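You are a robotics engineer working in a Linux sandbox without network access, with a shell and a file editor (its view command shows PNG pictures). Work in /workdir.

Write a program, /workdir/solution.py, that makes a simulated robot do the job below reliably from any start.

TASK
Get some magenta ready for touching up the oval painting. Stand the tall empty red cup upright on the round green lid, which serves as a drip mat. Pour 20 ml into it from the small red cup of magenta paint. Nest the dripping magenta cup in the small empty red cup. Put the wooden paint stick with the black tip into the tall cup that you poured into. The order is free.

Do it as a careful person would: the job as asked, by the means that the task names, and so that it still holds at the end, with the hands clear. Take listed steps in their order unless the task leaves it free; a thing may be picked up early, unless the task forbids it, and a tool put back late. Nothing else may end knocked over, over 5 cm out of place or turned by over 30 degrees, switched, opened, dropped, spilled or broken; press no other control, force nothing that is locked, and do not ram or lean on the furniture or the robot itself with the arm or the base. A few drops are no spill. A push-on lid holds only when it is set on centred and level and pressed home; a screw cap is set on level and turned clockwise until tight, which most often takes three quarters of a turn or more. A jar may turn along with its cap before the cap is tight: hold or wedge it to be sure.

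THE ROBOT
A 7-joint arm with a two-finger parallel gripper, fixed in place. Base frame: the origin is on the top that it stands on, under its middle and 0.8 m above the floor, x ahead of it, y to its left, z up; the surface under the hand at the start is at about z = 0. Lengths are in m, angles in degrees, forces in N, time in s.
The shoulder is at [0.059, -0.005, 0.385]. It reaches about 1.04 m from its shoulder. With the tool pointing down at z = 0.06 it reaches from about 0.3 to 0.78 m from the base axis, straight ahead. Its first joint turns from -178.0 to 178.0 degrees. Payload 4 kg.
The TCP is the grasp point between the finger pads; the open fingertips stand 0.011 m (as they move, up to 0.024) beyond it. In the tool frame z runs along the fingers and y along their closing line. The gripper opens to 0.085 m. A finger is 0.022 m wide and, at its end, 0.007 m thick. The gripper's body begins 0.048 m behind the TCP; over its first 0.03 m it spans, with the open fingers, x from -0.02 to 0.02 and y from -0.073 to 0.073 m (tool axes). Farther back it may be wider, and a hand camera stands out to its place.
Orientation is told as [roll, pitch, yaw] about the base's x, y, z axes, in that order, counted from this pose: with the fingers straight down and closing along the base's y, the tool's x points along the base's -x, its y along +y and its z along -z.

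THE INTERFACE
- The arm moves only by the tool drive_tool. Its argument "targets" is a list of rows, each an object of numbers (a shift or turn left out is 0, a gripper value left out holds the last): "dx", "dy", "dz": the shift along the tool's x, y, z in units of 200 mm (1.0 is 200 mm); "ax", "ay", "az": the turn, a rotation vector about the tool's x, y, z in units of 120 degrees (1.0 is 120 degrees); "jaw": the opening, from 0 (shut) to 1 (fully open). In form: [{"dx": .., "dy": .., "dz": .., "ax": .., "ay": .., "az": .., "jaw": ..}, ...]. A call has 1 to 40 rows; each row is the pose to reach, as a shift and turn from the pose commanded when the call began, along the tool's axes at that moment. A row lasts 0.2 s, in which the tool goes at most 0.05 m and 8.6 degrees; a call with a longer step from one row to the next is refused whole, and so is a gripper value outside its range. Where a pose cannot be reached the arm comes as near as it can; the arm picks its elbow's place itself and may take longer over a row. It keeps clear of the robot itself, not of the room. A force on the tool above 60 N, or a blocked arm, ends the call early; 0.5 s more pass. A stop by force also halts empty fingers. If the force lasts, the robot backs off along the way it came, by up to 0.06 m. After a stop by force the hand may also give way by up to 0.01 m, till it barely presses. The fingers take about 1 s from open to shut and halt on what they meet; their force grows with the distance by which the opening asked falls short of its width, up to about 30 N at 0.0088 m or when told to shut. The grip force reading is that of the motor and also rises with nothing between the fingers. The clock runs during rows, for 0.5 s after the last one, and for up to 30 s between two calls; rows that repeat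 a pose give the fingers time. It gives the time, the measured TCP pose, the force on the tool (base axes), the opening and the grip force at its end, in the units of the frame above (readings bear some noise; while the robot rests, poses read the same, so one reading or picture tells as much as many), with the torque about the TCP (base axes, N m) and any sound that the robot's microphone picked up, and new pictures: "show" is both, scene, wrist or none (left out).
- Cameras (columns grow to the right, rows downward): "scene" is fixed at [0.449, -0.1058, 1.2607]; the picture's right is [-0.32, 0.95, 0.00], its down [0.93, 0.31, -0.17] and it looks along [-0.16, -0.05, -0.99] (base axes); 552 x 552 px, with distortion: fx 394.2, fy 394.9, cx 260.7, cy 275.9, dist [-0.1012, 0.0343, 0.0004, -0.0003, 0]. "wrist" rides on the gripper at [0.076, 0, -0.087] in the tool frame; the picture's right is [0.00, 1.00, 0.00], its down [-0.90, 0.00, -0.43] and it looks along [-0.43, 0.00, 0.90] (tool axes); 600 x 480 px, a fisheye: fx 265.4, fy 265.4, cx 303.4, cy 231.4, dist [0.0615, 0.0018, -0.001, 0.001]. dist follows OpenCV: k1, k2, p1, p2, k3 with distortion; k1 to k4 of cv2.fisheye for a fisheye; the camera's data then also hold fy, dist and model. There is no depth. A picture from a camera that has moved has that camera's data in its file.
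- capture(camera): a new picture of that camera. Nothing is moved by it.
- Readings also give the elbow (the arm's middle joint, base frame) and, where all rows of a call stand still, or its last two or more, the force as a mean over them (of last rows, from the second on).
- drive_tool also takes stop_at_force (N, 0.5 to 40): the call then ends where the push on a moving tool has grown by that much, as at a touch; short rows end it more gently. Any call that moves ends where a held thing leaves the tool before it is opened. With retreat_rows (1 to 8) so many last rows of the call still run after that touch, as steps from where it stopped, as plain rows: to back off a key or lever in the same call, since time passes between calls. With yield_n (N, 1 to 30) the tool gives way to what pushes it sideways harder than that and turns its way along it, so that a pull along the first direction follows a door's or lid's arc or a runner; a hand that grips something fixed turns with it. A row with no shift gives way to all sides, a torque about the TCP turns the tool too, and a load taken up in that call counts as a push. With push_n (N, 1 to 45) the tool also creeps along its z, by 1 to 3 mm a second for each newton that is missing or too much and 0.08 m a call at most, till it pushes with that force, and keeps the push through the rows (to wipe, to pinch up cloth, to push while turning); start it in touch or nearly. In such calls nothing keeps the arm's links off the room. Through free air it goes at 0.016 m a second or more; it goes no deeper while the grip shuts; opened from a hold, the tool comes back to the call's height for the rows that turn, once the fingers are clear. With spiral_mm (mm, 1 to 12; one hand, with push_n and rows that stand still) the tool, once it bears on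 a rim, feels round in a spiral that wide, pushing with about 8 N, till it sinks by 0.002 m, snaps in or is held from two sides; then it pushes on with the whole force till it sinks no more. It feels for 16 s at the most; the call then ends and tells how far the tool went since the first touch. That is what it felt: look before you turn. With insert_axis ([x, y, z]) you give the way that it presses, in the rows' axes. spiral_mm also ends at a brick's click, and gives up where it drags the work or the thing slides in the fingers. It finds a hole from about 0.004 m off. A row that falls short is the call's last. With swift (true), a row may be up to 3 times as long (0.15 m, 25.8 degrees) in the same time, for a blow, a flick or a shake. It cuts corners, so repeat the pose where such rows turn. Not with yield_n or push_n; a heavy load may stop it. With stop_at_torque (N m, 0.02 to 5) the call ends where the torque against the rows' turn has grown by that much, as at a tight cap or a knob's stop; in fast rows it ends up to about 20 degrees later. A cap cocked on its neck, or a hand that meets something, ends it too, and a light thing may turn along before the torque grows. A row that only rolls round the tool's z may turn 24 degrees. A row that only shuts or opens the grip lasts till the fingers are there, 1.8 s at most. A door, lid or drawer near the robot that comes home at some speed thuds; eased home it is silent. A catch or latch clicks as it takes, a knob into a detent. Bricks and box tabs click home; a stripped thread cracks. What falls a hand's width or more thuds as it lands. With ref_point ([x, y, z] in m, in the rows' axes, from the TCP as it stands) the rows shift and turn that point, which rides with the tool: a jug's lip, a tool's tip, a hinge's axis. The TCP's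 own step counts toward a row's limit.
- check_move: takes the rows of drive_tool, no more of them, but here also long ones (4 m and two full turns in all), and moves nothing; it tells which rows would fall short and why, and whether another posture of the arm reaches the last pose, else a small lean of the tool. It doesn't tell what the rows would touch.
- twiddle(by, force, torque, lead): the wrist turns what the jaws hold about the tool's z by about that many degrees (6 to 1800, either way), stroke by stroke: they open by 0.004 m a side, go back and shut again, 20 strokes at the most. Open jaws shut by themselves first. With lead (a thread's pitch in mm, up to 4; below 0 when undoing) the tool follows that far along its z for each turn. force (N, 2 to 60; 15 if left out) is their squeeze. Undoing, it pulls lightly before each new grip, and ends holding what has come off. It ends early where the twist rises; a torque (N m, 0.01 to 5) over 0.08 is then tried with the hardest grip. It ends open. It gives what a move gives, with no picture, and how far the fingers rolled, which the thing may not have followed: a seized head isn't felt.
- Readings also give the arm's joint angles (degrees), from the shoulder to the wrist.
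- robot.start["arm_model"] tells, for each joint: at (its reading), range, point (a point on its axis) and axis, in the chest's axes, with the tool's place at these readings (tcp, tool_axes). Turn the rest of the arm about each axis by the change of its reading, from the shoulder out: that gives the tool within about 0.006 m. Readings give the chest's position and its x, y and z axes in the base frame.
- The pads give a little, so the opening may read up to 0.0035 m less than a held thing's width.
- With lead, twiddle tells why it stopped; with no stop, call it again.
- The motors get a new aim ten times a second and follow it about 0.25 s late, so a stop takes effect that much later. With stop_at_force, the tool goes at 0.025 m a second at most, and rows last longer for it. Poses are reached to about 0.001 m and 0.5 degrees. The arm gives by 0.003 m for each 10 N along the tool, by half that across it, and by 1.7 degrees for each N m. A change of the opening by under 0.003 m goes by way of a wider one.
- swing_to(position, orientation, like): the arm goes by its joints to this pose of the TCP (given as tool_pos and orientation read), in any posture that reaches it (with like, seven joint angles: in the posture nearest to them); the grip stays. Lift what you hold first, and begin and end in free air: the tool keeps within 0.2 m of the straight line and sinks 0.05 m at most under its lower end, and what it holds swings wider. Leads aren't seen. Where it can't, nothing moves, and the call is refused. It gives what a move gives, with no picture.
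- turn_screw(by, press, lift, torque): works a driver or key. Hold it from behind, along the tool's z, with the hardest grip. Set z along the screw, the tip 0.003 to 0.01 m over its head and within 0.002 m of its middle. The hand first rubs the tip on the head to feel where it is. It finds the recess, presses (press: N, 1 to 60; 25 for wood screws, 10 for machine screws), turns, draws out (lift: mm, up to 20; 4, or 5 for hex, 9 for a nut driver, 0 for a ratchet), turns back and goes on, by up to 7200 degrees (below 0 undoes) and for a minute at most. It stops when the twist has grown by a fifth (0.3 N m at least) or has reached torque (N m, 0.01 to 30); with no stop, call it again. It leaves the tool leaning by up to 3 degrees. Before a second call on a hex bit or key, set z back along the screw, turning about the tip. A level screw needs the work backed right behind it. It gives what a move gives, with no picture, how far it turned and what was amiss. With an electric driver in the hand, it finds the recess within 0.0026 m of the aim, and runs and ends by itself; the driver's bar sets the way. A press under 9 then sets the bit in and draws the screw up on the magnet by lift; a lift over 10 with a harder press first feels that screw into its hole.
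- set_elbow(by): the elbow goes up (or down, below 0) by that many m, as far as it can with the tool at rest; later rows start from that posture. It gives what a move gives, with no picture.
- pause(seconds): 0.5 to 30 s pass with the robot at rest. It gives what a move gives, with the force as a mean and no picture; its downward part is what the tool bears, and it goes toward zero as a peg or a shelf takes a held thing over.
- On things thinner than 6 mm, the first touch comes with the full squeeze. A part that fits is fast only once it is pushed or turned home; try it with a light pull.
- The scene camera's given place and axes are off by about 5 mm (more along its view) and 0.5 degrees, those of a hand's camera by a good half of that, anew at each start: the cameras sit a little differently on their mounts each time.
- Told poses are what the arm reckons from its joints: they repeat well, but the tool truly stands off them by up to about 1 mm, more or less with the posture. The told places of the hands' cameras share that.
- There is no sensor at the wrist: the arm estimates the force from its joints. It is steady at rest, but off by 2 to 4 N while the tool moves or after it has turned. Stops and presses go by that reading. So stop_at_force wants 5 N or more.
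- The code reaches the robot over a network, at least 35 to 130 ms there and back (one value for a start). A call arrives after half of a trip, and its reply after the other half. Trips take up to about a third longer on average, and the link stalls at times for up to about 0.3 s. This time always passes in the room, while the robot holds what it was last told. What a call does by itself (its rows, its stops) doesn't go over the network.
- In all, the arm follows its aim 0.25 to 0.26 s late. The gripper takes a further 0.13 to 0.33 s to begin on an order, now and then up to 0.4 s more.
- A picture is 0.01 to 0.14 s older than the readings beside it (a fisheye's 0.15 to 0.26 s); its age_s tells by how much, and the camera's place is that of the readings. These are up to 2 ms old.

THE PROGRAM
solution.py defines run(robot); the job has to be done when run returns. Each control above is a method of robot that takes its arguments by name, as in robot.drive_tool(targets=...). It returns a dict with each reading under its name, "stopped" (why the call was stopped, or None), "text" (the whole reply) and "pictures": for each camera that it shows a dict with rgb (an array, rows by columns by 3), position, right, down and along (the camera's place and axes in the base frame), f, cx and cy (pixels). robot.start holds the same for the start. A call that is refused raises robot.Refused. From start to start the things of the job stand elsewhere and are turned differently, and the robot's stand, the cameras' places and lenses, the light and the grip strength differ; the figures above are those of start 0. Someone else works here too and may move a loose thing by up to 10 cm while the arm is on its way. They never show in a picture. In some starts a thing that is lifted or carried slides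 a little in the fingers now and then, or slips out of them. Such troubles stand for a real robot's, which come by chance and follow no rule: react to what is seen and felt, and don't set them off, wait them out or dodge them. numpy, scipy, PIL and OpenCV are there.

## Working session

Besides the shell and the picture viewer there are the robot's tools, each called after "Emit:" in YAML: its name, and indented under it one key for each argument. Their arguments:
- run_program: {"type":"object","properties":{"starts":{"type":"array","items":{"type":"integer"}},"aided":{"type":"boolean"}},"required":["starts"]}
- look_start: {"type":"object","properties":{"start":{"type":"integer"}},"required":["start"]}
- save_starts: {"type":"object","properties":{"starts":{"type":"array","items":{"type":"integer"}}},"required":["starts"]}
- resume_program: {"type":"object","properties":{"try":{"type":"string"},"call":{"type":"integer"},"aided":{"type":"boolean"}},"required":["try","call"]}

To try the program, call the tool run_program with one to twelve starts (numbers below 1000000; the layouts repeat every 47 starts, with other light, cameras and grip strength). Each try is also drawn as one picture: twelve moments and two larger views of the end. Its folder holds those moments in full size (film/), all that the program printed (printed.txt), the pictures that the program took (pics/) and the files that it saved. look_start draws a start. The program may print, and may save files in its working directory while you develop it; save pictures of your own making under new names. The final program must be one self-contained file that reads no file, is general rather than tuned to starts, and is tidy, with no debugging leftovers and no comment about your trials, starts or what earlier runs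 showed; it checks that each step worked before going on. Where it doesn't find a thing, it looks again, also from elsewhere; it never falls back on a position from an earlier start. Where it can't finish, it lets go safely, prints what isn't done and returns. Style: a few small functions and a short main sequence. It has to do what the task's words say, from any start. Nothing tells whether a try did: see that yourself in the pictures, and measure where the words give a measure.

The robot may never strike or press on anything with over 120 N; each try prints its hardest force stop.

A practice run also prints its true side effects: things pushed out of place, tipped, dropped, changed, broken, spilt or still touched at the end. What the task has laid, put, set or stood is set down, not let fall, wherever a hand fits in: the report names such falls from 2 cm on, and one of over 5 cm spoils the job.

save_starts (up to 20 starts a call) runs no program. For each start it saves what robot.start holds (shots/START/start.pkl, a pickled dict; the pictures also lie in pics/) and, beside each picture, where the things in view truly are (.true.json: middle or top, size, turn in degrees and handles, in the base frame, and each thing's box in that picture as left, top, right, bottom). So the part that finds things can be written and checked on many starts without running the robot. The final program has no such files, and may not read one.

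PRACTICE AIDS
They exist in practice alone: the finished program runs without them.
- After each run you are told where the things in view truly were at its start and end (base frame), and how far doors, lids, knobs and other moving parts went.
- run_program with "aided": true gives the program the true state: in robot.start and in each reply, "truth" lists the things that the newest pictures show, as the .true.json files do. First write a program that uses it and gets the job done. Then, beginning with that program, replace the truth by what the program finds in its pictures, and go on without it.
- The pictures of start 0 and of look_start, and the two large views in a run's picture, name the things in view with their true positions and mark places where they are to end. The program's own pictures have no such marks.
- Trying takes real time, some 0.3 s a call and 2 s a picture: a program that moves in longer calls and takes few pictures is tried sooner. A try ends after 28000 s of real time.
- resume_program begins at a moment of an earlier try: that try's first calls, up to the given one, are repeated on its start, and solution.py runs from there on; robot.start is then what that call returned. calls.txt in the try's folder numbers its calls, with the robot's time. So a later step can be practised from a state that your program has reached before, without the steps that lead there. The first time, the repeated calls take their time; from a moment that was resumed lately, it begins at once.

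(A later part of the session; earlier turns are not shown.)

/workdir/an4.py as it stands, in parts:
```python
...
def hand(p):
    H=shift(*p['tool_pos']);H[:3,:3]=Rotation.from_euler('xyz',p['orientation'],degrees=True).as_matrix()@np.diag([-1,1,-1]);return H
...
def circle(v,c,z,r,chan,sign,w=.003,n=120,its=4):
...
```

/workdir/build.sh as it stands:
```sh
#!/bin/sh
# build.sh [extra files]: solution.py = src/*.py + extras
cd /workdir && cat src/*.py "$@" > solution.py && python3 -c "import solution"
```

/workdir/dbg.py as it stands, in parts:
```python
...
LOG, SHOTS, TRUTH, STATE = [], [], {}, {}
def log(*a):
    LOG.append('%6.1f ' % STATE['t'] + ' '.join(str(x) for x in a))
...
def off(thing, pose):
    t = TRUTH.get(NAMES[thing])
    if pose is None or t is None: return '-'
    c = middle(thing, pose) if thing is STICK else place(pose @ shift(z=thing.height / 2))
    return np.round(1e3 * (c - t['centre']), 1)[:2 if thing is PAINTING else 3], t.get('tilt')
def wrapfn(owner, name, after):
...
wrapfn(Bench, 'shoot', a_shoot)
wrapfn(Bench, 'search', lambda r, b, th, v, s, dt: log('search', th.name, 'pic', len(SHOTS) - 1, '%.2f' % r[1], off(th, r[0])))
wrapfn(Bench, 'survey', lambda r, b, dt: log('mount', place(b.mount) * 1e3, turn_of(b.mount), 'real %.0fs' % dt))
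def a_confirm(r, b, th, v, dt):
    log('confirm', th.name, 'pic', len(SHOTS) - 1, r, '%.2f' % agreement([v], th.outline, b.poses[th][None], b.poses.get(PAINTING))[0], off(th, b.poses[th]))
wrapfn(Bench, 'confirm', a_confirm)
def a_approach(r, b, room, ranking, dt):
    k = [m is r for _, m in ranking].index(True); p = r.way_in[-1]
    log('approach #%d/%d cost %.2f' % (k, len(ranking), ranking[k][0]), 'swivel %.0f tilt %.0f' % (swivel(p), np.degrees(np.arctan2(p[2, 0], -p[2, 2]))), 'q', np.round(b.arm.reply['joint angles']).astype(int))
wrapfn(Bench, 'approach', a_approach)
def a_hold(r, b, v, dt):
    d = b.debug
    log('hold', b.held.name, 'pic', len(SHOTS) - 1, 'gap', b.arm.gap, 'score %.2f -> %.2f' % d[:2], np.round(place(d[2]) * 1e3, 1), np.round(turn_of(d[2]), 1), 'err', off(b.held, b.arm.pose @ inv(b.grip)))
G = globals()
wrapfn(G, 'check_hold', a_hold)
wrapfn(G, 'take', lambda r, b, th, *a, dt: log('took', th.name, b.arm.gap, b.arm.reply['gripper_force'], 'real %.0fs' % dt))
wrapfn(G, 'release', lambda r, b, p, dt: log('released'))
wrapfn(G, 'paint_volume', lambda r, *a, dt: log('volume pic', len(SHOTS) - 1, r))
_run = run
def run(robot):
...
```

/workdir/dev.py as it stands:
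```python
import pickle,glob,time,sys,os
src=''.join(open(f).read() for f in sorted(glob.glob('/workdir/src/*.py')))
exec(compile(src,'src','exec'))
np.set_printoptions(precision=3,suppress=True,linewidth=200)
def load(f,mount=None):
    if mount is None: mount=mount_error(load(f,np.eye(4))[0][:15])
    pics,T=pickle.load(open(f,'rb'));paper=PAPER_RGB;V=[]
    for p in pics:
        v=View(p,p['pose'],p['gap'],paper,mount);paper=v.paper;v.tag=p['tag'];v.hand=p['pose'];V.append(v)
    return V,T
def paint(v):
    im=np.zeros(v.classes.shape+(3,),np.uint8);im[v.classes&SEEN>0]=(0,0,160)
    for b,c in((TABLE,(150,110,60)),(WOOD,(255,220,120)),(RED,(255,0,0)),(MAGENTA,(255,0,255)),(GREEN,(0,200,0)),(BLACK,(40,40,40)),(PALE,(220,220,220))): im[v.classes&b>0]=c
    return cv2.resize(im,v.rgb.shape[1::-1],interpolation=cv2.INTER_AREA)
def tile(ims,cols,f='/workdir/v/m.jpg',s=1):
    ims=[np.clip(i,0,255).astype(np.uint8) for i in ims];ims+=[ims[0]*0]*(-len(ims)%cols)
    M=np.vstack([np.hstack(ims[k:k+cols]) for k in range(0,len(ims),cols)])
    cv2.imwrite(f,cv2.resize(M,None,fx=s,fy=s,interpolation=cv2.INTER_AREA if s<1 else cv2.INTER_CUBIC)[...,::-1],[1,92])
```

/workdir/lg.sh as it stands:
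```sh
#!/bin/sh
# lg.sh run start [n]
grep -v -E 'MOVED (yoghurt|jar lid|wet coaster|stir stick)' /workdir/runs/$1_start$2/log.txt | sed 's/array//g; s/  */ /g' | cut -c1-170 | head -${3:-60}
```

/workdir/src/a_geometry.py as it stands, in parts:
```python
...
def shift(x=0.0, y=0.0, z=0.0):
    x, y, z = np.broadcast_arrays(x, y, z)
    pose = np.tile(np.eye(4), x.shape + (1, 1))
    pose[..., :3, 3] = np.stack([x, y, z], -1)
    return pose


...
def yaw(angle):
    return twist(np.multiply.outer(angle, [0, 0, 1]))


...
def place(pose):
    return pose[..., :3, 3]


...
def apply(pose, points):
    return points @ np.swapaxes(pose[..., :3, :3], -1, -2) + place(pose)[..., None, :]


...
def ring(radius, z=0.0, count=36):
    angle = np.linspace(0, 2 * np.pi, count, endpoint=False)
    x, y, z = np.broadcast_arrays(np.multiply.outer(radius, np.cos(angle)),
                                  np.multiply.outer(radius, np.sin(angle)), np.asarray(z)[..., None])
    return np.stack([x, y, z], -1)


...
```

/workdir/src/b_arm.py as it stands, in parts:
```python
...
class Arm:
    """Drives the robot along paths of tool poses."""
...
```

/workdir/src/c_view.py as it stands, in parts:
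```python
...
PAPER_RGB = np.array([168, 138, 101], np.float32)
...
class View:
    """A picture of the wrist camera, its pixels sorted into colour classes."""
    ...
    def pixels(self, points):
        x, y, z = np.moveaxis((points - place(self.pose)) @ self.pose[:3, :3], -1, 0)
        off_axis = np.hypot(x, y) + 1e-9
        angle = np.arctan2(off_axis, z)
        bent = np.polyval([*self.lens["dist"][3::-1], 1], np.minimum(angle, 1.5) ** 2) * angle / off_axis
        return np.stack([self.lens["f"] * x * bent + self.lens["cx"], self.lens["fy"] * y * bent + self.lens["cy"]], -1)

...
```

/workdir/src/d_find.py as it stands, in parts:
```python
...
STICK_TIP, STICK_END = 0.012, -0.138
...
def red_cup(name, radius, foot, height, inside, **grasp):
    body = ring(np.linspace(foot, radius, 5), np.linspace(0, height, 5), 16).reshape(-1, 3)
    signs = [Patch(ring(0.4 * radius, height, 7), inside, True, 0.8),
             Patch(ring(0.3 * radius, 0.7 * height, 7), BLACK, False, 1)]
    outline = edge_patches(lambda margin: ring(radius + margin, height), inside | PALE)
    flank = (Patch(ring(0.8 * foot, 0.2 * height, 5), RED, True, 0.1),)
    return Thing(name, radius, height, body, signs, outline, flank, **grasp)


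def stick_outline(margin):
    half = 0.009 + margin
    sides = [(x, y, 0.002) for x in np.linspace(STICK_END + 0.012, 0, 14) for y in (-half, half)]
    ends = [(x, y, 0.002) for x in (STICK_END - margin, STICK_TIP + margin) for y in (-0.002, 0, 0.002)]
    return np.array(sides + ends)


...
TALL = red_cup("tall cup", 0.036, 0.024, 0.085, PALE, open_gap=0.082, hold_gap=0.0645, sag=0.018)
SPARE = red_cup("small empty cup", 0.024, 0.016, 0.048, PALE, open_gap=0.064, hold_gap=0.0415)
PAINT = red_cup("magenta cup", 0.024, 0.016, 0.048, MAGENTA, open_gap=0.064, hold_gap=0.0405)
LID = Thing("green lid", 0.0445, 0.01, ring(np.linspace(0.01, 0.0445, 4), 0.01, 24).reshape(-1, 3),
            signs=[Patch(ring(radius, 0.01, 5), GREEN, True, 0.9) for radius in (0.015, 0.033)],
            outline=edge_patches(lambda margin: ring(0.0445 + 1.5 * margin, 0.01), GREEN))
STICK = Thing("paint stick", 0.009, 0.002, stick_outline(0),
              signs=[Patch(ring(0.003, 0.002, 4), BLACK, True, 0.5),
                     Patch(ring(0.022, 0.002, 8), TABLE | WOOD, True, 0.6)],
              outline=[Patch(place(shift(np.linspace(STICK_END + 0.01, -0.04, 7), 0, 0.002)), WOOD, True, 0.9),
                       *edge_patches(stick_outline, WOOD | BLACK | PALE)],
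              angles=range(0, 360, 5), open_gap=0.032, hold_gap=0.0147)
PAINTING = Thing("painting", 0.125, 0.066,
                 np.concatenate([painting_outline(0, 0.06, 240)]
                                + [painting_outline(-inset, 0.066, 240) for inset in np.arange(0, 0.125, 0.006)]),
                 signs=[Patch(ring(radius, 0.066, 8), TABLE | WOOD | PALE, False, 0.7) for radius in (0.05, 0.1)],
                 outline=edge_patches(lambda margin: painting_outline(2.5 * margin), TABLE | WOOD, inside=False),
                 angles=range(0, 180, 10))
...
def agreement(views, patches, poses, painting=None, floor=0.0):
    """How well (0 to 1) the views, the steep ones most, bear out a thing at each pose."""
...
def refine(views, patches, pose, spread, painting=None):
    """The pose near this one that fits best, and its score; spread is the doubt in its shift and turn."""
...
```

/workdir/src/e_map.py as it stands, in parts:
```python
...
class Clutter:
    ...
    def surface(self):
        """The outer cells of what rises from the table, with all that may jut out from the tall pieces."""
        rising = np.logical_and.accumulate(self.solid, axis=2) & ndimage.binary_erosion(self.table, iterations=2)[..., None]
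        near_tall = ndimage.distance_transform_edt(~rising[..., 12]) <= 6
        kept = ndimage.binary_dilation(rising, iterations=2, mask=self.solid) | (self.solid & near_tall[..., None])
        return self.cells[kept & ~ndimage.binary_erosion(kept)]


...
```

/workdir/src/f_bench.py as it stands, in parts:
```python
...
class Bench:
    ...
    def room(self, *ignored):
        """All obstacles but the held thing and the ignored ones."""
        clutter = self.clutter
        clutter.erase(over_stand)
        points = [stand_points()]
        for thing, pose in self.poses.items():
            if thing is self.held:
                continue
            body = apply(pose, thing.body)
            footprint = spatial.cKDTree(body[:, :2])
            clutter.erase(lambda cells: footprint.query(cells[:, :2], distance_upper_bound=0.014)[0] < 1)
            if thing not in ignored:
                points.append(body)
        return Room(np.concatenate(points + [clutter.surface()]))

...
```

View /workdir/v/m.jpg

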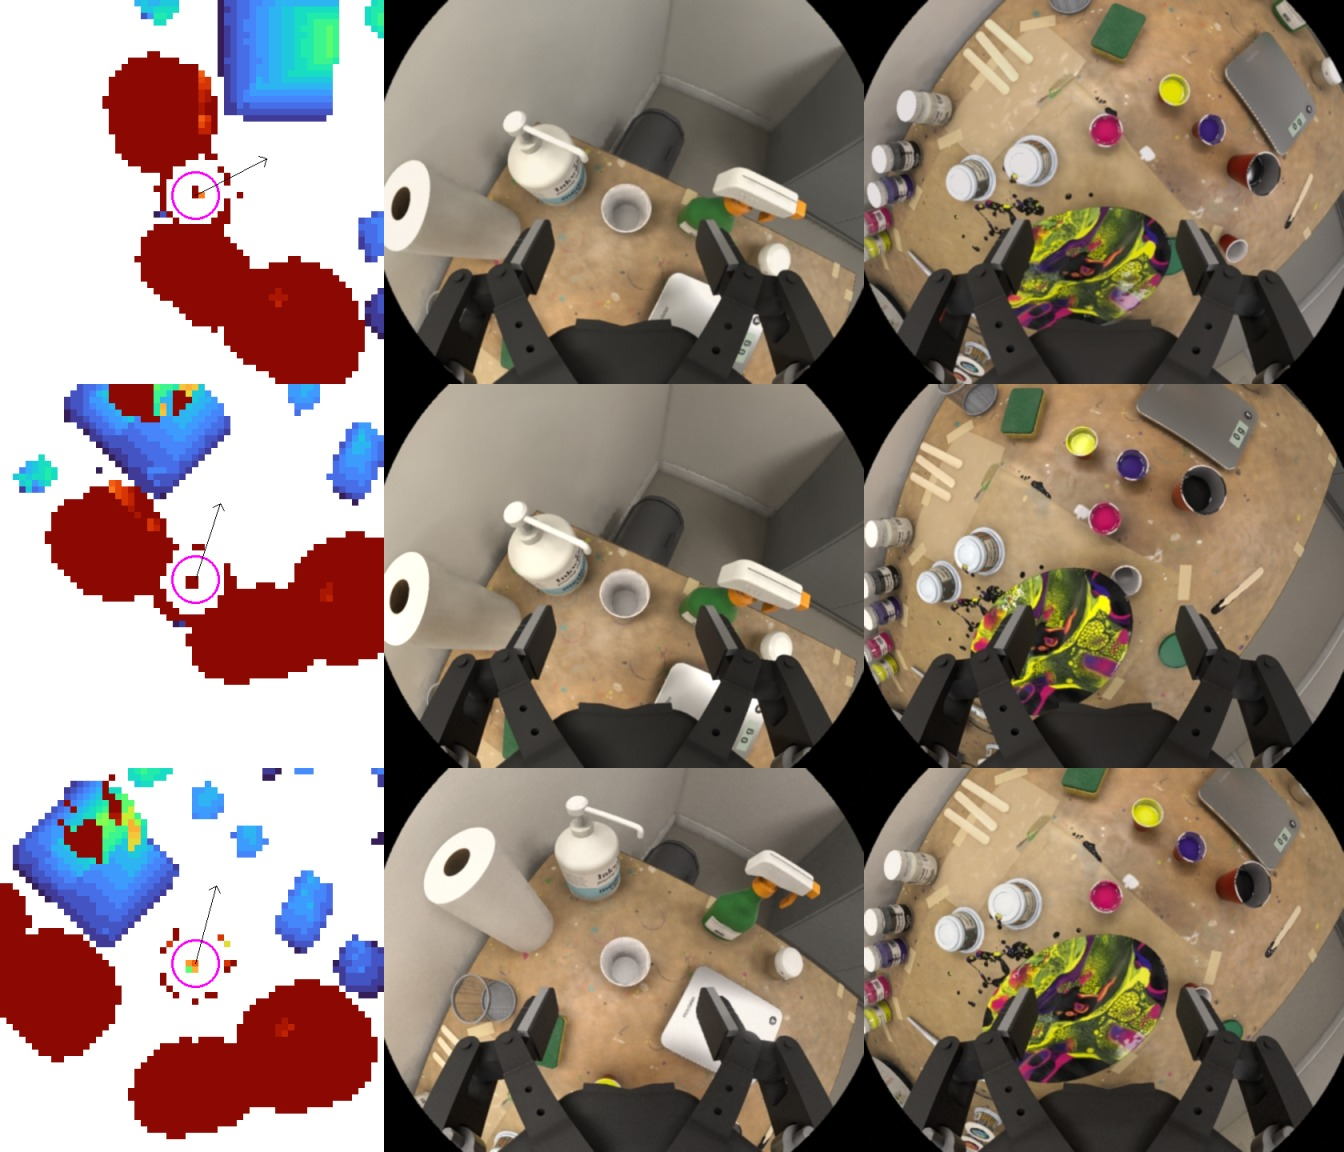

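```bash
cd /workdir && cat > ed.py <<'E'
def sub(f,a,b):
    f='/workdir/src/'+[x for x in __import__('os').listdir('/workdir/src') if x.startswith(f)][0]
    s=open(f).read(); assert s.count(a)==1,(f,a,s.count(a)); open(f,'w').write(s.replace(a,b))
def between(f,a,b,new):
    f='/workdir/src/'+[x for x in __import__('os').listdir('/workdir/src') if x.startswith(f)][0]
    s=open(f).read(); i=s.index(a); j=s.index(b,i+1) if b else len(s); open(f,'w').write(s[:i]+new+s[j:])
E
python3 - <<'E'
from ed import *
sub('d','body = ring(np.linspace(foot, radius, 5), np.linspace(0, height, 5), 16).reshape(-1, 3)',
 'body = ring(np.r_[foot / 2, np.linspace(foot, radius, 5)], np.r_[0, np.linspace(0, height, 5)], 16).reshape(-1, 3)')
sub('e','''        near_tall =''','''        rising = ndimage.binary_opening(rising, np.ones((2, 2, 1)))
        near_tall =''')
sub('f','''            if thing not in ignored:''','''            if thing not in ignored and thing is not LID:''')
E
python3 t8.py 'runs/01[89]_*/pics.pkl' | grep -v '^ [0-9]*s$' | awk '/runs/{n=0} {n++; if(n<=3||n>=7) print}' | cut -c1-125
```

```text
runs/018_start0/pics.pkl
 take  0.29/ -66/6   0.29/ -70/6   0.29/ -75/7   0.29/ -78/7 
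 job   0.00/  -6/20  0.00/  -6/18  0.00/  -7/18  0.00/  -7/17
 take  0.40/ 145/1   0.63/ 153/1   0.83/ 160/1   1.13/ 163/1   0.31/ -20/1   0.21/ -27/1   0.20/ -35/1 
 job  10.87/ 111/5   0.01/  90/14  0.01/ -84/16  0.01/  81/17  0.00/ -49/18  0.00/ -55/16 10.84/ -69/5 
runs/018_start10/pics.pkl
 take  0.19/ -81/9   0.19/ -85/8   0.20/ -90/8   0.27/-111/6 
 job   0.00/ -46/15  0.00/ -48/14  0.00/ -50/14  0.00/ -52/14
 take  0.08/ -39/1   0.00/ -45/1   0.23/ 135/1   0.30/ 141/1   0.41/ 146/1 
 job  10.85/ 113/6   0.04/ 102/12  0.00/   7/14 10.74/ -67/8       -       
runs/018_start26/pics.pkl
 take  0.11/ -39/10  0.11/ -42/10  0.12/ -45/10  0.13/ -74/8 
 job   1.32/ 159/3   1.34/ 161/4   1.36/ 162/5   1.38/ 163/6 
 take  0.35/ 148/1   0.44/ 154/1   0.55/ 161/1   0.60/ 164/1   0.00/ -16/1   0.00/ -19/1   0.00/ -26/1   0.03/ -32/1 
 job  11.53/  34/1   0.47/  30/9   0.09/ -57/15  0.11/ -61/12  0.26/ 119/8   0.27/ 123/9   0.52/ 136/9  11.48/-146/1 
runs/018_start35/pics.pkl
 take  6.45/ -22/2   1.98/  -9/3   0.79/ -10/3   0.60/ -10/4 
 job   3.23/ 126/19  3.26/ 130/18  3.29/ 133/9   3.32/ 135/10
 take  0.48/-142/1   0.35/-147/1   0.40/-152/1   0.49/-158/1   0.38/  22/1   0.00/  28/1   0.00/  33/1   0.01/  38/1 
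 job       -        10.80/ -57/5   0.31/ -43/7   0.19/  58/25  0.34/-115/19  0.43/-120/15 10.97/ 123/5       -       
runs/018_start38/pics.pkl
 take      -             -         1.48/  -2/1   1.04/  -2/3 
 job   0.09/ 108/19  0.12/ 114/19  0.15/ 119/19  0.15/ 117/16
 take  0.54/ 161/1   0.60/ 165/1   0.05/ -10/1   0.00/ -11/1   0.00/ -15/1   0.00/ -19/1   0.49/ -23/1 
 job  10.77/ -64/6   0.00/ -56/16  0.10/-105/19  0.13/ 115/19  0.16/ 115/16 10.91/ 116/6       -       
runs/018_start8/pics.pkl
 take  0.00/  20/10  0.00/  20/10  0.00/  21/10  0.00/  22/10
 job   0.03/ -92/21  0.05/ -98/22  0.08/-104/21  0.08/ 103/21
 take  0.00/   4/1   0.00/   4/1   0.01/   5/1 
 job   0.11/ 106/14 10.84/ 100/5       -       
runs/019_start15/pics.pkl
 take  0.00/   6/8   0.00/  19/8   0.00/  20/9   0.00/  21/10
 job   0.06/ 101/21  0.08/ 106/20  0.08/ 104/20  0.10/ 108/11
 take  0.29/ -28/1   0.00/ -31/1   0.00/ -36/1   0.00/ -48/1   0.35/ -58/1   0.59/ 132/1   0.32/ 144/1   0.38/ 149/1   0.44/ 
 job       -        10.78/ -74/6   0.00/ -63/7   0.00/  53/24  0.00/  31/26  0.07/  99/20  0.10/ 104/14 10.84/  98/6       - 
runs/019_start3/pics.pkl
 take  0.00/  18/13  0.00/  18/13  0.00/  19/13  0.00/  20/13
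 job   0.01/ -74/24  0.01/ -79/24  0.02/ -85/24  0.02/  84/20
 take  1.65/  12/1  14.98/  14/1   5.01/  25/1   5.25/-155/1 
 job       -        10.94/ -83/7   0.00/  55/20  0.02/ -81/20
runs/019_start45/pics.pkl
 take  0.00/  18/13  0.00/  18/13  0.00/  19/13  0.00/  20/13
 job   0.15/ 120/16  0.19/ 125/17  0.23/ 129/17  0.25/ 132/9 
 take  0.13/   7/1   0.00/   8/1   0.00/  11/1   0.00/  14/1   0.33/  17/1   0.76/-163/1 
 job  10.77/ -49/6   0.00/ -50/9   0.00/  35/24  0.00/  22/22  0.00/  27/20  0.17/ 116/15
runs/019_start9/pics.pkl
 take  0.00/ -56/13  0.00/ -60/10  0.00/ -65/10  0.00/ -68/10
 job   0.00/  -1/19  0.00/  -1/19  0.00/  -1/17  0.00/  -1/17
 take  0.24/-107/1   0.09/-116/1   0.14/-124/1   0.24/-137/1   0.30/-142/1   0.00/  38/1   0.00/  43/1   0.00/  56/1   0.00/ 
 job       -        10.86/ 104/8   0.02/  94/14  0.00/ -81/15  0.01/  85/16  0.00/ -40/19  0.00/ -44/17  0.00/ -50/15 10.83/ 
```

```bash
cd /workdir && python3 - <<'E'
s=open('dbg.py').read()
s=s.replace("wrapfn(Bench, 'search', lambda r, b, th, v, s, dt: log('search', th.name, 'pic', len(SHOTS) - 1, '%.2f' % r[1], off(th, r[0])))",
"wrapfn(globals(), 'search', lambda r, v, th, *a, dt: log('search', th.name, 'pic', len(SHOTS) - 1, '%.2f' % r[1], off(th, r[0])))")
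s=s.replace("agreement([v], th.outline","agreement(v, th.outline")
s=s.replace("def a_approach(r, b, room, ranking, dt)","def a_approach(r, b, ranking, dt)")
s=s.replace("'q', np.round(b.arm.reply['joint angles']).astype(int))","'q', np.round(b.arm.reply['joint angles']).astype(int), 'spin' if r.grip is not None and r.grip[1, 1] > .5 else '')")
s=s.replace("wrapfn(G, 'take',","wrapfn(G, 'grasp',")
s=s.replace("'err', off(b.held, b.arm.pose @ inv(b.grip)))","'err', off(b.held, b.arm.pose @ inv(b.grip)), '' if r else 'SLID')")
s=s.replace("_run = run","""_pause = Arm.pause
def pause(a, seconds):
    _pause(a, seconds)
    if seconds > 5:
        r = a.robot.capture(camera='wrist'); log('tipped', TRUTH['cup of magenta paint']['tilt'])
Arm.pause = pause
_run = run""")
open('dbg.py','w').write(s)
E
./build.sh dbg.py
```

```text
(no output)
```

Emit:
run_program:
  starts: [3,8,9,45]
  aided: true

```text
start 3: the program ran to its end; ended at 658 s after 490 calls; force stops 0; side effects: none; picture: runs/035_start3/film.png
truly, at the start (base frame, m): mixing cup middle [0.826, -0.184, 0.043], turned -114.0 degrees; tub lid middle [0.25, -0.368, 0.005], turned -147.0 degrees; cup of magenta paint middle [0.573, 0.016, 0.024], turned 69.0 degrees; spare paint cup middle [0.458, -0.384, 0.024], turned 163.0 degrees; paint stick middle [0.32, -0.309, 0.001], turned -123.0 degrees; cup of black paint middle [0.516, -0.254, 0.043], turned -45.0 degrees; cup of purple paint middle [0.583, -0.166, 0.024], turned -114.0 degrees; oval painting middle [0.311, 0.074, 0.063], turned -60.0 degrees; cup of yellow paint middle [0.644, -0.099, 0.024], turned -115.0 degrees
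truly, at the end (base frame, m): mixing cup middle [0.252, -0.368, 0.053], turned 136.0 degrees; tub lid middle [0.25, -0.368, 0.005], turned -147.0 degrees; cup of magenta paint middle [0.573, 0.016, 0.024], turned 69.0 degrees; spare paint cup middle [0.458, -0.384, 0.024], turned 163.0 degrees; paint stick middle [0.32, -0.309, 0.001], turned -123.0 degrees; cup of black paint middle [0.516, -0.254, 0.043], turned -45.0 degrees
truly, parts that move: blower switch slides from 0 (shut) to 9 (open) mm: 0 at the start, 0 to 0 on the way, 0 at the end; kitchen scale tare button slides from 0 (shut) to 2 (open) mm: -0 at the start, -0 to -0 on the way, -0 at the end; medium pump slides from 0 (shut) to 13 (open) mm: -0 at the start, -0 to -0 on the way, -0 at the end; small spray bottle trigger turns from 0 (shut) to 20 (open) degrees: -0 at the start, -0 to -0 on the way, -0 at the end; dial turns from 0 (shut) to 355 (open) degrees: 0 at the start, 0 to 0 on the way, 0 at the end; spinner knob turns from 0 (shut) to 90 (open) degrees: 0 at the start, 0 to 0 on the way, 0 at the end; spinner platter turns from 0 (shut) to 360 (open) degrees: 0 at the start, 0 to 0 on the way, 0 at the end
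stand_tall_cup: the tall cup is not to be seen
pour_paint: the small empty cup is not to be seen
pour_paint: the small empty cup is not to be seen
pour_paint: the small empty cup is not to be seen
pour_paint: the small empty cup is not to be seen
pour_paint: the small empty cup is not to be seen
Not done: pour_paint, nest_cups, add_stick

start 8: the program ran to its end; ended at 690 s after 490 calls; force stops 0; side effects: none; picture: runs/035_start8/film.png
truly, at the start (base frame, m): mixing cup middle [0.875, -0.219, 0.043], turned 25.0 degrees; tub lid middle [0.219, -0.301, 0.005], turned 21.0 degrees; cup of magenta paint middle [0.547, -0.054, 0.024], turned 126.0 degrees; spare paint cup middle [0.351, -0.203, 0.024], turned -169.0 degrees; paint stick middle [0.455, -0.445, 0.001], turned 45.0 degrees; oval painting middle [0.347, 0.039, 0.063], turned -60.0 degrees; yoghurt pot middle [0.558, 0.11, 0.03], turned 98.0 degrees
truly, at the end (base frame, m): mixing cup middle [0.222, -0.303, 0.053], turned -94.0 degrees; tub lid middle [0.219, -0.301, 0.005], turned 21.0 degrees; cup of magenta paint middle [0.547, -0.054, 0.024], turned 126.0 degrees; spare paint cup middle [0.351, -0.203, 0.024], turned -169.0 degrees; paint stick middle [0.455, -0.445, 0.001], turned 45.0 degrees
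truly, parts that move: blower switch slides from 0 (shut) to 9 (open) mm: 0 at the start, 0 to 0 on the way, 0 at the end; spinner platter turns from 0 (shut) to 360 (open) degrees: 0 at the start, 0 to 0 on the way, 0 at the end; kitchen scale tare button slides from 0 (shut) to 2 (open) mm: -0 at the start, -0 to -0 on the way, -0 at the end; medium pump slides from 0 (shut) to 13 (open) mm: -0 at the start, -0 to -0 on the way, -0 at the end; small spray bottle trigger turns from 0 (shut) to 20 (open) degrees: -0 at the start, -0 to -0 on the way, -0 at the end; dial turns from 0 (shut) to 355 (open) degrees: 0 at the start, 0 to 0 on the way, 0 at the end; spinner knob turns from 0 (shut) to 90 (open) degrees: 0 at the start, 0 to 0 on the way, 0 at the end
stand_tall_cup: the tall cup is not to be seen
pour_paint: the small empty cup is not to be seen
pour_paint: the small empty cup is not to be seen
pour_paint: the small empty cup is not to be seen
pour_paint: the small empty cup is not to be seen
pour_paint: the small empty cup is not to be seen
Not done: pour_paint, nest_cups, add_stick

start 9: the program ran to its end; ended at 724 s after 455 calls; force stops 0; side effects: stick black on the floor; stick black was dropped, not set down; picture: runs/035_start9/film.png
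truly, at the start (base frame, m): mixing cup middle [0.12, -0.488, 0.043], turned -16.0 degrees; tub lid middle [0.734, 0.009, 0.005], turned -146.0 degrees; cup of magenta paint middle [0.446, -0.406, 0.024], turned -32.0 degrees; spare paint cup middle [0.444, -0.225, 0.024], turned 49.0 degrees; paint stick middle [0.563, -0.004, 0.001], turned 142.0 degrees; oval painting middle [0.682, -0.273, 0.063], turned 165.0 degrees; cup of black paint middle [0.305, -0.185, 0.043], turned 180.0 degrees; cup of purple paint middle [0.32, -0.295, 0.024], turned 111.0 degrees; cup of yellow paint middle [0.325, -0.385, 0.024], turned 110.0 degrees; yoghurt pot middle [0.583, -0.473, 0.03], turned -37.0 degrees
truly, at the end (base frame, m): mixing cup middle [0.733, 0.007, 0.053], turned 114.0 degrees; tub lid middle [0.734, 0.009, 0.005], turned -146.0 degrees; cup of magenta paint middle [0.445, -0.227, 0.053], turned -56.0 degrees; spare paint cup middle [0.445, -0.226, 0.024], turned 49.0 degrees; medium pump middle [-0.01, -0.6, 0.196], slid to -0.0 (shut 0.0, open 0.013); cup of yellow paint middle [0.325, -0.385, 0.024], turned 110.0 degrees; kitchen roll middle [0.15, -0.685, 0.115], turned 180.0 degrees; sponge middle [0.31, -0.524, 0.016]; cup of purple paint middle [0.32, -0.295, 0.024], turned 111.0 degrees; stick pot middle [0.31, -0.65, 0.049], turned 180.0 degrees; small spray bottle middle [-0.05, -0.33, 0.112], turned -90.0 degrees; kitchen scale middle [0.13, -0.24, 0.009], turned 180.0 degrees; cup of black paint middle [0.305, -0.185, 0.043], turned 180.0 degrees; medium jug middle [-0.01, -0.62, 0.082], turned 180.0 degrees
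truly, parts that move: small spray bottle trigger turns from 0 (shut) to 20 (open) degrees: -0 at the start, -0 to -0 on the way, -0 at the end; medium pump slides from 0 (shut) to 13 (open) mm: -0 at the start, -0 to -0 on the way, -0 at the end; dial turns from 0 (shut) to 355 (open) degrees: 0 at the start, 0 to 0 on the way, 0 at the end; kitchen scale tare button slides from 0 (shut) to 2 (open) mm: -0 at the start, -0 to -0 on the way, -0 at the end; blower switch slides from 0 (shut) to 9 (open) mm: 0 at the start, 0 to 0 on the way, 0 at the end
stand_tall_cup: the tall cup is not to be seen
add_stick: the paint stick is not in the fingers
add_stick: the paint stick is not to be seen
add_stick: the paint stick is not to be seen
add_stick: the hand has no clear way there
add_stick: the paint stick is not to be seen
Not done: add_stick

start 45: the program ran to its end; ended at 916 s after 534 calls; force stops 0; side effects: none; picture: runs/035_start45/film.png
truly, at the start (base frame, m): mixing cup middle [0.826, -0.181, 0.043], turned 158.0 degrees; tub lid middle [0.257, -0.148, 0.005], turned 62.0 degrees; cup of magenta paint middle [0.639, 0.067, 0.024], turned -129.0 degrees; spare paint cup middle [0.472, -0.326, 0.024], turned -99.0 degrees; paint stick middle [0.424, -0.434, 0.001], turned -131.0 degrees
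truly, at the end (base frame, m): mixing cup middle [0.26, -0.148, 0.053], turned -163.0 degrees; tub lid middle [0.257, -0.148, 0.005], turned 62.0 degrees; cup of magenta paint middle [0.472, -0.326, 0.053], turned 110.0 degrees; spare paint cup middle [0.472, -0.326, 0.024], turned -99.0 degrees; paint stick middle [0.043, -0.154, 0.001], turned -91.0 degrees
truly, parts that move: blower switch slides from 0 (shut) to 9 (open) mm: 0 at the start, 0 to 0 on the way, 0 at the end; kitchen scale tare button slides from 0 (shut) to 2 (open) mm: -0 at the start, -0 to -0 on the way, -0 at the end; medium pump slides from 0 (shut) to 13 (open) mm: -0 at the start, -0 to -0 on the way, -0 at the end; small spray bottle trigger turns from 0 (shut) to 20 (open) degrees: -0 at the start, -0 to -0 on the way, -0 at the end; dial turns from 0 (shut) to 355 (open) degrees: 0 at the start, 0 to 0 on the way, 0 at the end; spinner knob turns from 0 (shut) to 90 (open) degrees: 0 at the start, 0 to 0 on the way, 0 at the end; spinner platter turns from 0 (shut) to 360 (open) degrees: 0 at the start, 0 to 0 on the way, 0 at the end
stand_tall_cup: the tall cup is not to be seen
add_stick: the paint stick is not in the fingers
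add_stick: the paint stick is not to be seen
add_stick: the paint stick is not to be seen
add_stick: the paint stick is not to be seen
add_stick: the paint stick is not to be seen
Not done: add_stick
```

```bash
cd /workdir; ./lg.sh 035 3 24; echo; ./lg.sh 035 9 48 | tail -n +8; ./lg.sh 035 45 46 | tail -n 18; tail -qn1 runs/035_*/log.txt
```

```text
 42.5 search painting pic 9 0.71 (([3.3, 1.1]), 0)
 42.5 search tall cup pic 9 0.62 (([-0.5, 2.9, -0.5]), 0)
 42.5 search magenta cup pic 9 0.71 (([-0.2, 1.4, 0. ]), 0)
 42.5 search small empty cup pic 9 0.41 (([-2.1, 1.6, 0. ]), 0)
 42.5 search green lid pic 9 0.72 (([0.2, 0.8, 0. ]), 0)
 42.5 search paint stick pic 9 0.67 (([ 0.1, 1.7, -1. ]), 0)
 42.5 mount [-0.319 3.564 1.847] [ 0.111 0.101 -0.356] real 118s
 76.8 search green lid pic 11 0.82 (([-0.3, 1.8, 0. ]), 0)
 87.7 search tall cup pic 14 0.63 (([ 0.5, 1.6, -0.5]), 0)
 96.6 approach #0/51 cost 0.01 swivel 19 tilt 42 q [-32 62 -21 88 3 -7 25] 
 96.6 confirm tall cup pic 15 True 0.60 (([-1.6, -1.2, -0.5]), 0)
 104.1 took tall cup 0.0644 0.2 real 23s
 107.4 hold tall cup pic 16 gap 0.0644 score 0.97 -> 0.98 [-2.1 -0.6 0.5] [1.9 5.6 0. ] err (([-2., 1., 14.]), 1) 
 119.7 approach #0/63 cost 0.01 swivel -80 tilt 42 q [ 21 72 71 113 -48 30 -47] 
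 119.7 hold tall cup pic 17 gap 0.0644 score 0.94 -> 0.94 [ 0.4 -1.8 -2.7] [ 2.1 -0.7 -0. ] err (([ 1.6, 1.8, 14.5]), 1) 
 119.7 confirm green lid pic 17 True 0.92 (([4.7, 2.3, 0. ]), 0)
 131.6 released
 137.9 search tall cup pic 19 0.27 (([ 12.6, -26.3, -0.5]), 0)
 153.3 search small empty cup pic 21 0.31 (([109.2, 37.5, 0. ]), 0)
 187.2 search small empty cup pic 31 0.34 (([0.9, 1.8, 0. ]), 0)
 197.5 search small empty cup pic 33 0.32 (([109. , 38.3, 0. ]), 0)
 232.5 search small empty cup pic 43 0.28 (([-15.6, 0.8, 0. ]), 0)
 243.3 search small empty cup pic 45 0.31 (([94.8, 24.1, 0. ]), 0)
 255.4 search small empty cup pic 47 0.31 (([108.2, 37. , 0. ]), 0)

 67.4 search green lid pic 11 0.85 (([-1.3, -1.8, 0. ]), 0)
 76.9 search tall cup pic 14 0.60 (([-1. , 0.9, -0.5]), 0)
 88.4 approach #0/37 cost 0.00 swivel -73 tilt 42 q [-17 64 49 123 -21 1 -66] 
 88.4 confirm tall cup pic 15 True 0.64 (([-1.1, 0.4, -0.5]), 0)
 95.7 took tall cup 0.0644 0.0 real 30s
 98.2 hold tall cup pic 16 gap 0.0644 score 0.98 -> 0.98 [-2. -1.1 2.5] [ 0.9 4.2 -0. ] err (([ 1.4, 0.5, 12.2]), 0) 
 111.5 approach #0/71 cost 0.00 swivel -1 tilt 42 q [ 21 47 27 131 20 -40 -30] 
 111.5 hold tall cup pic 17 gap 0.0644 score 0.98 -> 0.98 [-1.4 -0.6 2.7] [4.2 3.5 0. ] err (([-0.9, -0.3, 12.4]), 0) 
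 111.5 confirm green lid pic 17 True 0.93 (([-0.9, -1.9, 0. ]), 0)
 123.6 released
 129.0 search tall cup pic 19 0.27 (([21.4, 3.8, -0.5]), 0)
 141.3 search small empty cup pic 21 0.46 (([ 1.5, -2. , 0. ]), 0)
 147.3 search magenta cup pic 23 0.82 (([-0.6, -0.8, 0. ]), 0)
 158.3 approach #0/119 cost 0.02 swivel 56 tilt 20 q [-65 48 -10 99 -23 24 79] 
 158.3 confirm magenta cup pic 24 True 0.65 (([ 0.5, -1.5, 0. ]), 0)
 166.3 took magenta cup 0.044 13.6 real 30s
 168.9 hold magenta cup pic 25 gap 0.044 score 0.91 -> 0.95 [ 2.1 -2.8 0.9] [ 1. 11.5 -0. ] err (([ 0. , 1.3, -0.2]), 0) 
 179.5 approach #0/72 cost 0.00 swivel 48 tilt 86 q [-12 47 -7 87 -14 31 49] spin
 179.5 hold magenta cup pic 26 gap 0.0436 score 0.94 -> 0.96 [-1.7 2.8 0. ] [ 0.3 -15.7 0. ] err (([ 0.1, 1.1, -0.2]), 1) 
 179.5 confirm tall cup pic 26 True 0.58 (([ 0.6, -2.3, -0.5]), 0)
 179.5 volume pic 26 0.0
 198.9 tipped 59
 216.5 approach #0/72 cost 0.00 swivel -50 tilt 86 q [ 26 50 30 86 -19 33 -25] spin
 216.5 hold magenta cup pic 27 gap 0.0436 score 0.93 -> 0.93 [-0.4 2.3 -0.1] [ -3.7 -10.7 0. ] err (([ 1. , -1.3, 0.1]), 3) 
 216.5 confirm tall cup pic 27 True 0.65 (([-0.5, -2.3, -0.5]), 0)
 216.5 volume pic 27 34.68954052411803
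 224.0 approach #0/72 cost 0.02 swivel 13 tilt 20 q [-10 16 12 132 -17 12 17] spin
 224.0 hold magenta cup pic 28 gap 0.0436 score 0.96 -> 0.96 [-2.5 2.6 0.1] [ -2.3 -19.5 -0. ] err (([ 1. , -0.9, 0.5]), 3) 
 224.0 confirm small empty cup pic 28 True 0.49 (([ 1.9, -3. , 0. ]), 0)
 232.7 stop: stopped in row 17: the force on the tool changed by as much as was ask [0.4465, -0.2289, 0.0783]
 238.0 released
 238.0 confirm magenta cup pic 29 True 0.68 (([ 0.7, -2. , -2. ]), 1)
 244.8 search paint stick pic 31 0.82 (([ 1., -1., -1.]), 0)
 256.8 approach #0/8 cost 0.36 swivel -142 tilt 30 q [ 32 79 51 48 -29 88 -126] 
 256.8 confirm paint stick pic 32 True 0.71 (([ 0.4, 2.3, -1. ]), 0)
 263.7 stop: stopped in row 9: the force on the tool changed by as much as was aske [0.5938, 0.0365, 0.0257]
 266.6 took paint stick 0.0184 14.2 real 38s
 269.3 hold paint stick pic 33 gap 0.018 score 0.62 -> 0.57 [-1.5 -0.8 -2.5] [-0. -2.7 0.7] err (([ 0.9, 1.9, -0.9]), 0) 
 269.3 check: would fall short: row 18, 19, 20, 21, 22, 23, 24, 25, 26 (row 18: joint 6, 7 at its end (1 is at the shoulder); short by 0.004 m and 103.0 degrees; another 
 269.3 check: would fall short: row 18, 19, 20, 21, 22, 23, 24, 25, 26 (row 18: joint 6, 7 at its end (1 is at the shoulder); short by 0.006 m and 98.0 degrees; another p
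 269.3 check: would fall short: row 18, 19, 20, 21, 22, 23, 24, 25, 26 (row 18: joint 6, 7 at its end (1 is at the shoulder); short by 0.005 m and 103.0 degrees; another 
 286.9 approach #0/64 cost 0.29 swivel 143 tilt 86 q [-112 52 -66 129 43 42 77] spin
 286.9 hold magenta cup pic 50 gap 0.0456 score 0.94 -> 0.96 [-3.5 -0.7 0.1] [ 2. -19.6 0. ] err (([ 0.2, -1.7, 0.2]), 0) 
 286.9 confirm tall cup pic 50 True 0.63 (([-0.9, -1.5, -0.5]), 0)
 286.9 volume pic 50 0.0
 306.3 tipped 60
 320.5 approach #0/64 cost 0.29 swivel 142 tilt 86 q [-112 53 -67 129 45 43 74] spin
 320.5 hold magenta cup pic 51 gap 0.0456 score 0.96 -> 0.95 [-2.7 -0.5 -0.7] [ 1.5 -17.2 0. ] err (([ 0.7, -1. , -0.3]), 0) 
 320.5 confirm tall cup pic 51 True 0.62 (([ 1.4, -1.9, -0.5]), 0)
 320.5 volume pic 51 30.847392963253874
 335.8 approach #0/72 cost 0.09 swivel -94 tilt 20 q [-12 53 23 76 2 54 -95] spin
 335.8 hold magenta cup pic 52 gap 0.0456 score 0.75 -> 0.77 [-3.1 -0.2 -0.3] [ 2. -15.3 -0. ] err (([ 0.5, 1.3, -0.4]), 0) 
 335.8 confirm small empty cup pic 52 True 0.68 (([0.9, 1.3, 0. ]), 0)
 343.8 stop: stopped in row 18: the force on the tool changed by as much as was ask [0.4739, -0.3252, 0.0776]
 349.4 released
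 349.4 confirm magenta cup pic 53 True 0.65 (([-0.4, -0.2, -3. ]), 0)
 356.5 search paint stick pic 55 0.81 (([-0.7, 0. , -1. ]), 0)
 364.7 approach #0/6 cost 0.05 swivel 14 tilt 30 q [-72 51 -22 128 -14 -26 36] 
 364.7 confirm paint stick pic 56 True 0.95 (([-1.5, 0.2, -1. ]), 0)
 657.9 real 1087s
 915.9 real 1775s
 689.8 real 1114s
 723.9 real 1362s
```

```bash
cd /workdir && cat >> dev.py <<'E'
NAMES = {TALL: 'mixing cup', SPARE: 'spare paint cup', PAINT: 'cup of magenta paint', LID: 'tub lid', STICK: 'paint stick', PAINTING: 'oval painting'}
_c={}
def shots(run,s):
    k=(run,s)
    if k not in _c: _c[k]=pickle.load(open(f'/workdir/runs/{run:03d}_start{s}/pics.pkl','rb'))[0]
    return _c[k]
def view(run,s,i):
    S=shots(run,s);p=S[i];v=View(p,p['pose'],p['gap'],PAPER_RGB,S[-1]['mount']);v.p=p;v.hand=p['pose'];return v
def tpose(v,th):
    t=v.p['truth'][NAMES[th]]
    if th is STICK: return shift(*t['centre'][:2])@yaw(t['yaw']+90)@shift(-(STICK_TIP+STICK_END)/2)
    return shift(*t['centre'][:2],0 if th is PAINTING else round(t['centre'][2]-th.height/2,3))@yaw(t['yaw'])
def crop(v,pt,r=60,z=3,cl=True):
    u,w=np.clip(v.pixels(np.array(pt)).astype(int),r,[600-r,480-r]);a=v.rgb[w-r:w+r,u-r:u+r]
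    o=[cv2.resize(a,None,fx=z,fy=z,interpolation=cv2.INTER_CUBIC)]
    if cl: o.append(cv2.resize(paint(v)[w-r:w+r,u-r:u+r],None,fx=z,fy=z,interpolation=cv2.INTER_NEAREST))
    return o
E
./lg.sh 035 9 58 | tail -n 10 | grep -v check:; ./lg.sh 035 45 60 | tail -n 14| grep -v check:; python3 - <<'E'
from dev import *
ims=[]
for s,idx,th in ((3,(18,19),TALL),(3,(20,21),SPARE),(9,(18,19),TALL),(8,(20,21),SPARE)):
    V=[view(35,s,i) for i in idx];P=tpose(V[0],th)
    print(s,th.name,place(P),[round(agreement(V,[p],P[None])[0],2) for p in th.signs+th.outline], refine(V,th.outline,P,[.003,.003,0,0,0,0])[1])
    for v in V: ims+=crop(v,place(P)+[0,0,th.height/2],55,3)
tile(ims,4)
E
```

```text
 277.6 approach #4/70 cost 0.01 swivel -86 tilt -36 q [-10 59 18 44 -63 92 -73] 
 277.6 check_hold TROUBLE the paint stick is not in the fingers
 279.2 TEXT heard: thud
 280.8 TEXT heard: thud, thud
 283.1 released
 296.8 search paint stick pic 36 0.00 -
 332.5 search paint stick pic 46 0.19 (([ 266.9, -658.5, 799. ]), 180)
 347.3 search paint stick pic 48 0.00 -
 384.1 search paint stick pic 58 0.17 (([-398.2, -847.7, 799. ]), 180)
 371.9 stop: stopped in row 11: the force on the tool changed by as much as was ask [0.3858, -0.4014, 0.0257]
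 375.4 took paint stick 0.0185 8.5 real 28s
 378.0 hold paint stick pic 57 gap 0.0185 score 0.70 -> 0.66 [ 3.6 -0.9 3.1] [-0.5 2.1 0.8] err (([-2. , 1. , -0.5]), 0) 
 389.7 approach #0/72 cost 0.00 swivel 22 tilt -36 q [-21 36 0 109 16 81 12] 
 389.7 check_hold TROUBLE the paint stick is not in the fingers
 391.8 TEXT heard: thud
 395.8 released
 406.7 search paint stick pic 60 0.00 -
 440.9 search paint stick pic 70 0.35 (([-0.2, -0.5, -1. ]), 0)
 465.4 search paint stick pic 72 0.38 (([-0.1, -1.5, -1. ]), 0)
 498.2 search paint stick pic 81 0.53 (([-2.3, -1.2, -1. ]), 0)
 523.2 search paint stick pic 83 0.35 (([ 0.7, -2. , -1. ]), 0)
 543.4 search paint stick pic 85 0.35 (([ 1.2, -1.6, -1. ]), 0)
3 tall cup [ 0.252 -0.368  0.01 ] [np.float64(1.0), np.float64(0.35), np.float64(0.99), np.float64(0.31)] 0.4378083907823452
3 small empty cup [ 0.458 -0.384  0.   ] [np.float64(1.0), np.float64(0.43), np.float64(0.99), np.float64(0.54)] 0.539310600721275
9 tall cup [0.735 0.007 0.01 ] [np.float64(1.0), np.float64(0.43), np.float64(0.99), np.float64(0.49)] 0.4705361290042136
8 small empty cup [ 0.351 -0.203  0.   ] [np.float64(1.0), np.float64(0.36), np.float64(0.98), np.float64(0.65)] 0.6718448069279191
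```

View /workdir/v/m.jpg

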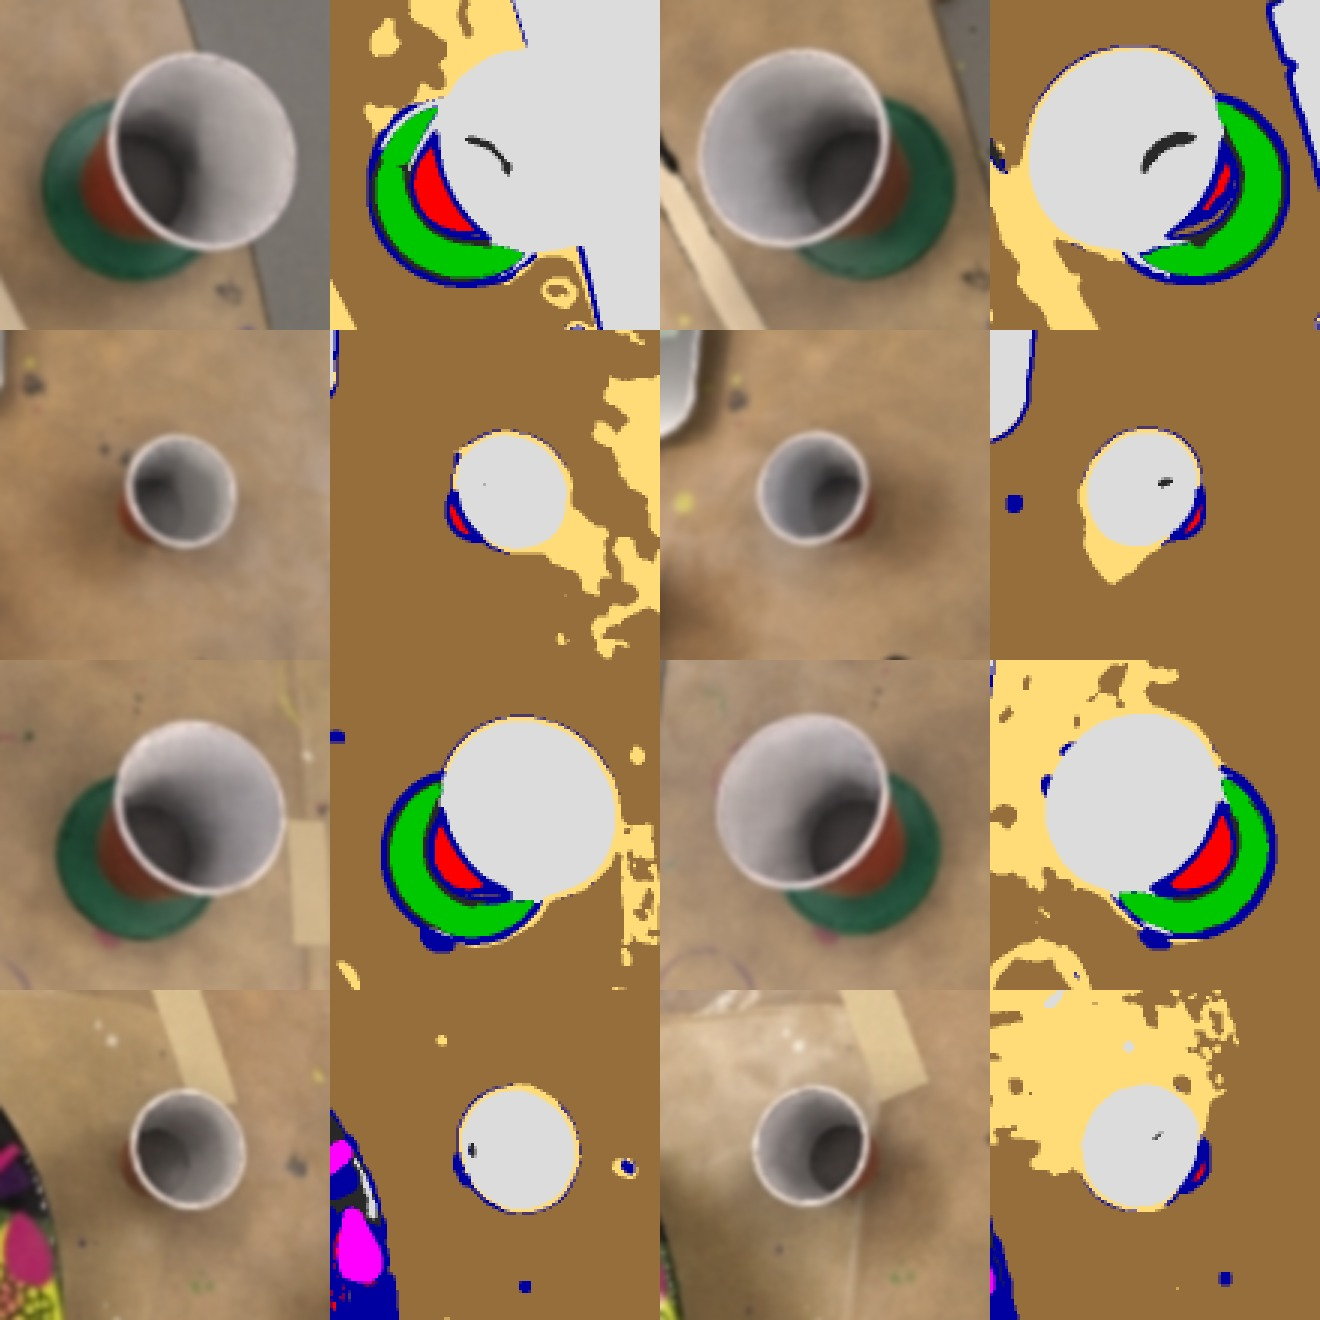

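```bash
cd /workdir && python3 - <<'E'
from dev import *
ims=[]
for s,i in ((9,33),(9,34),(45,58),(9,27),(45,51),(9,28)):
    v=view(35,s,i);im=v.rgb.copy()
    if v.p['held']=='paint stick':
        for u in v.pixels(apply(v.hand@inv(v.p['grip']),stick_outline(0))): cv2.circle(im,tuple(u.astype(int).tolist()),1,(0,255,255),-1)
    ims.append(im)
tile(ims,3,s=.8)
E
```

```text
(no output)
```

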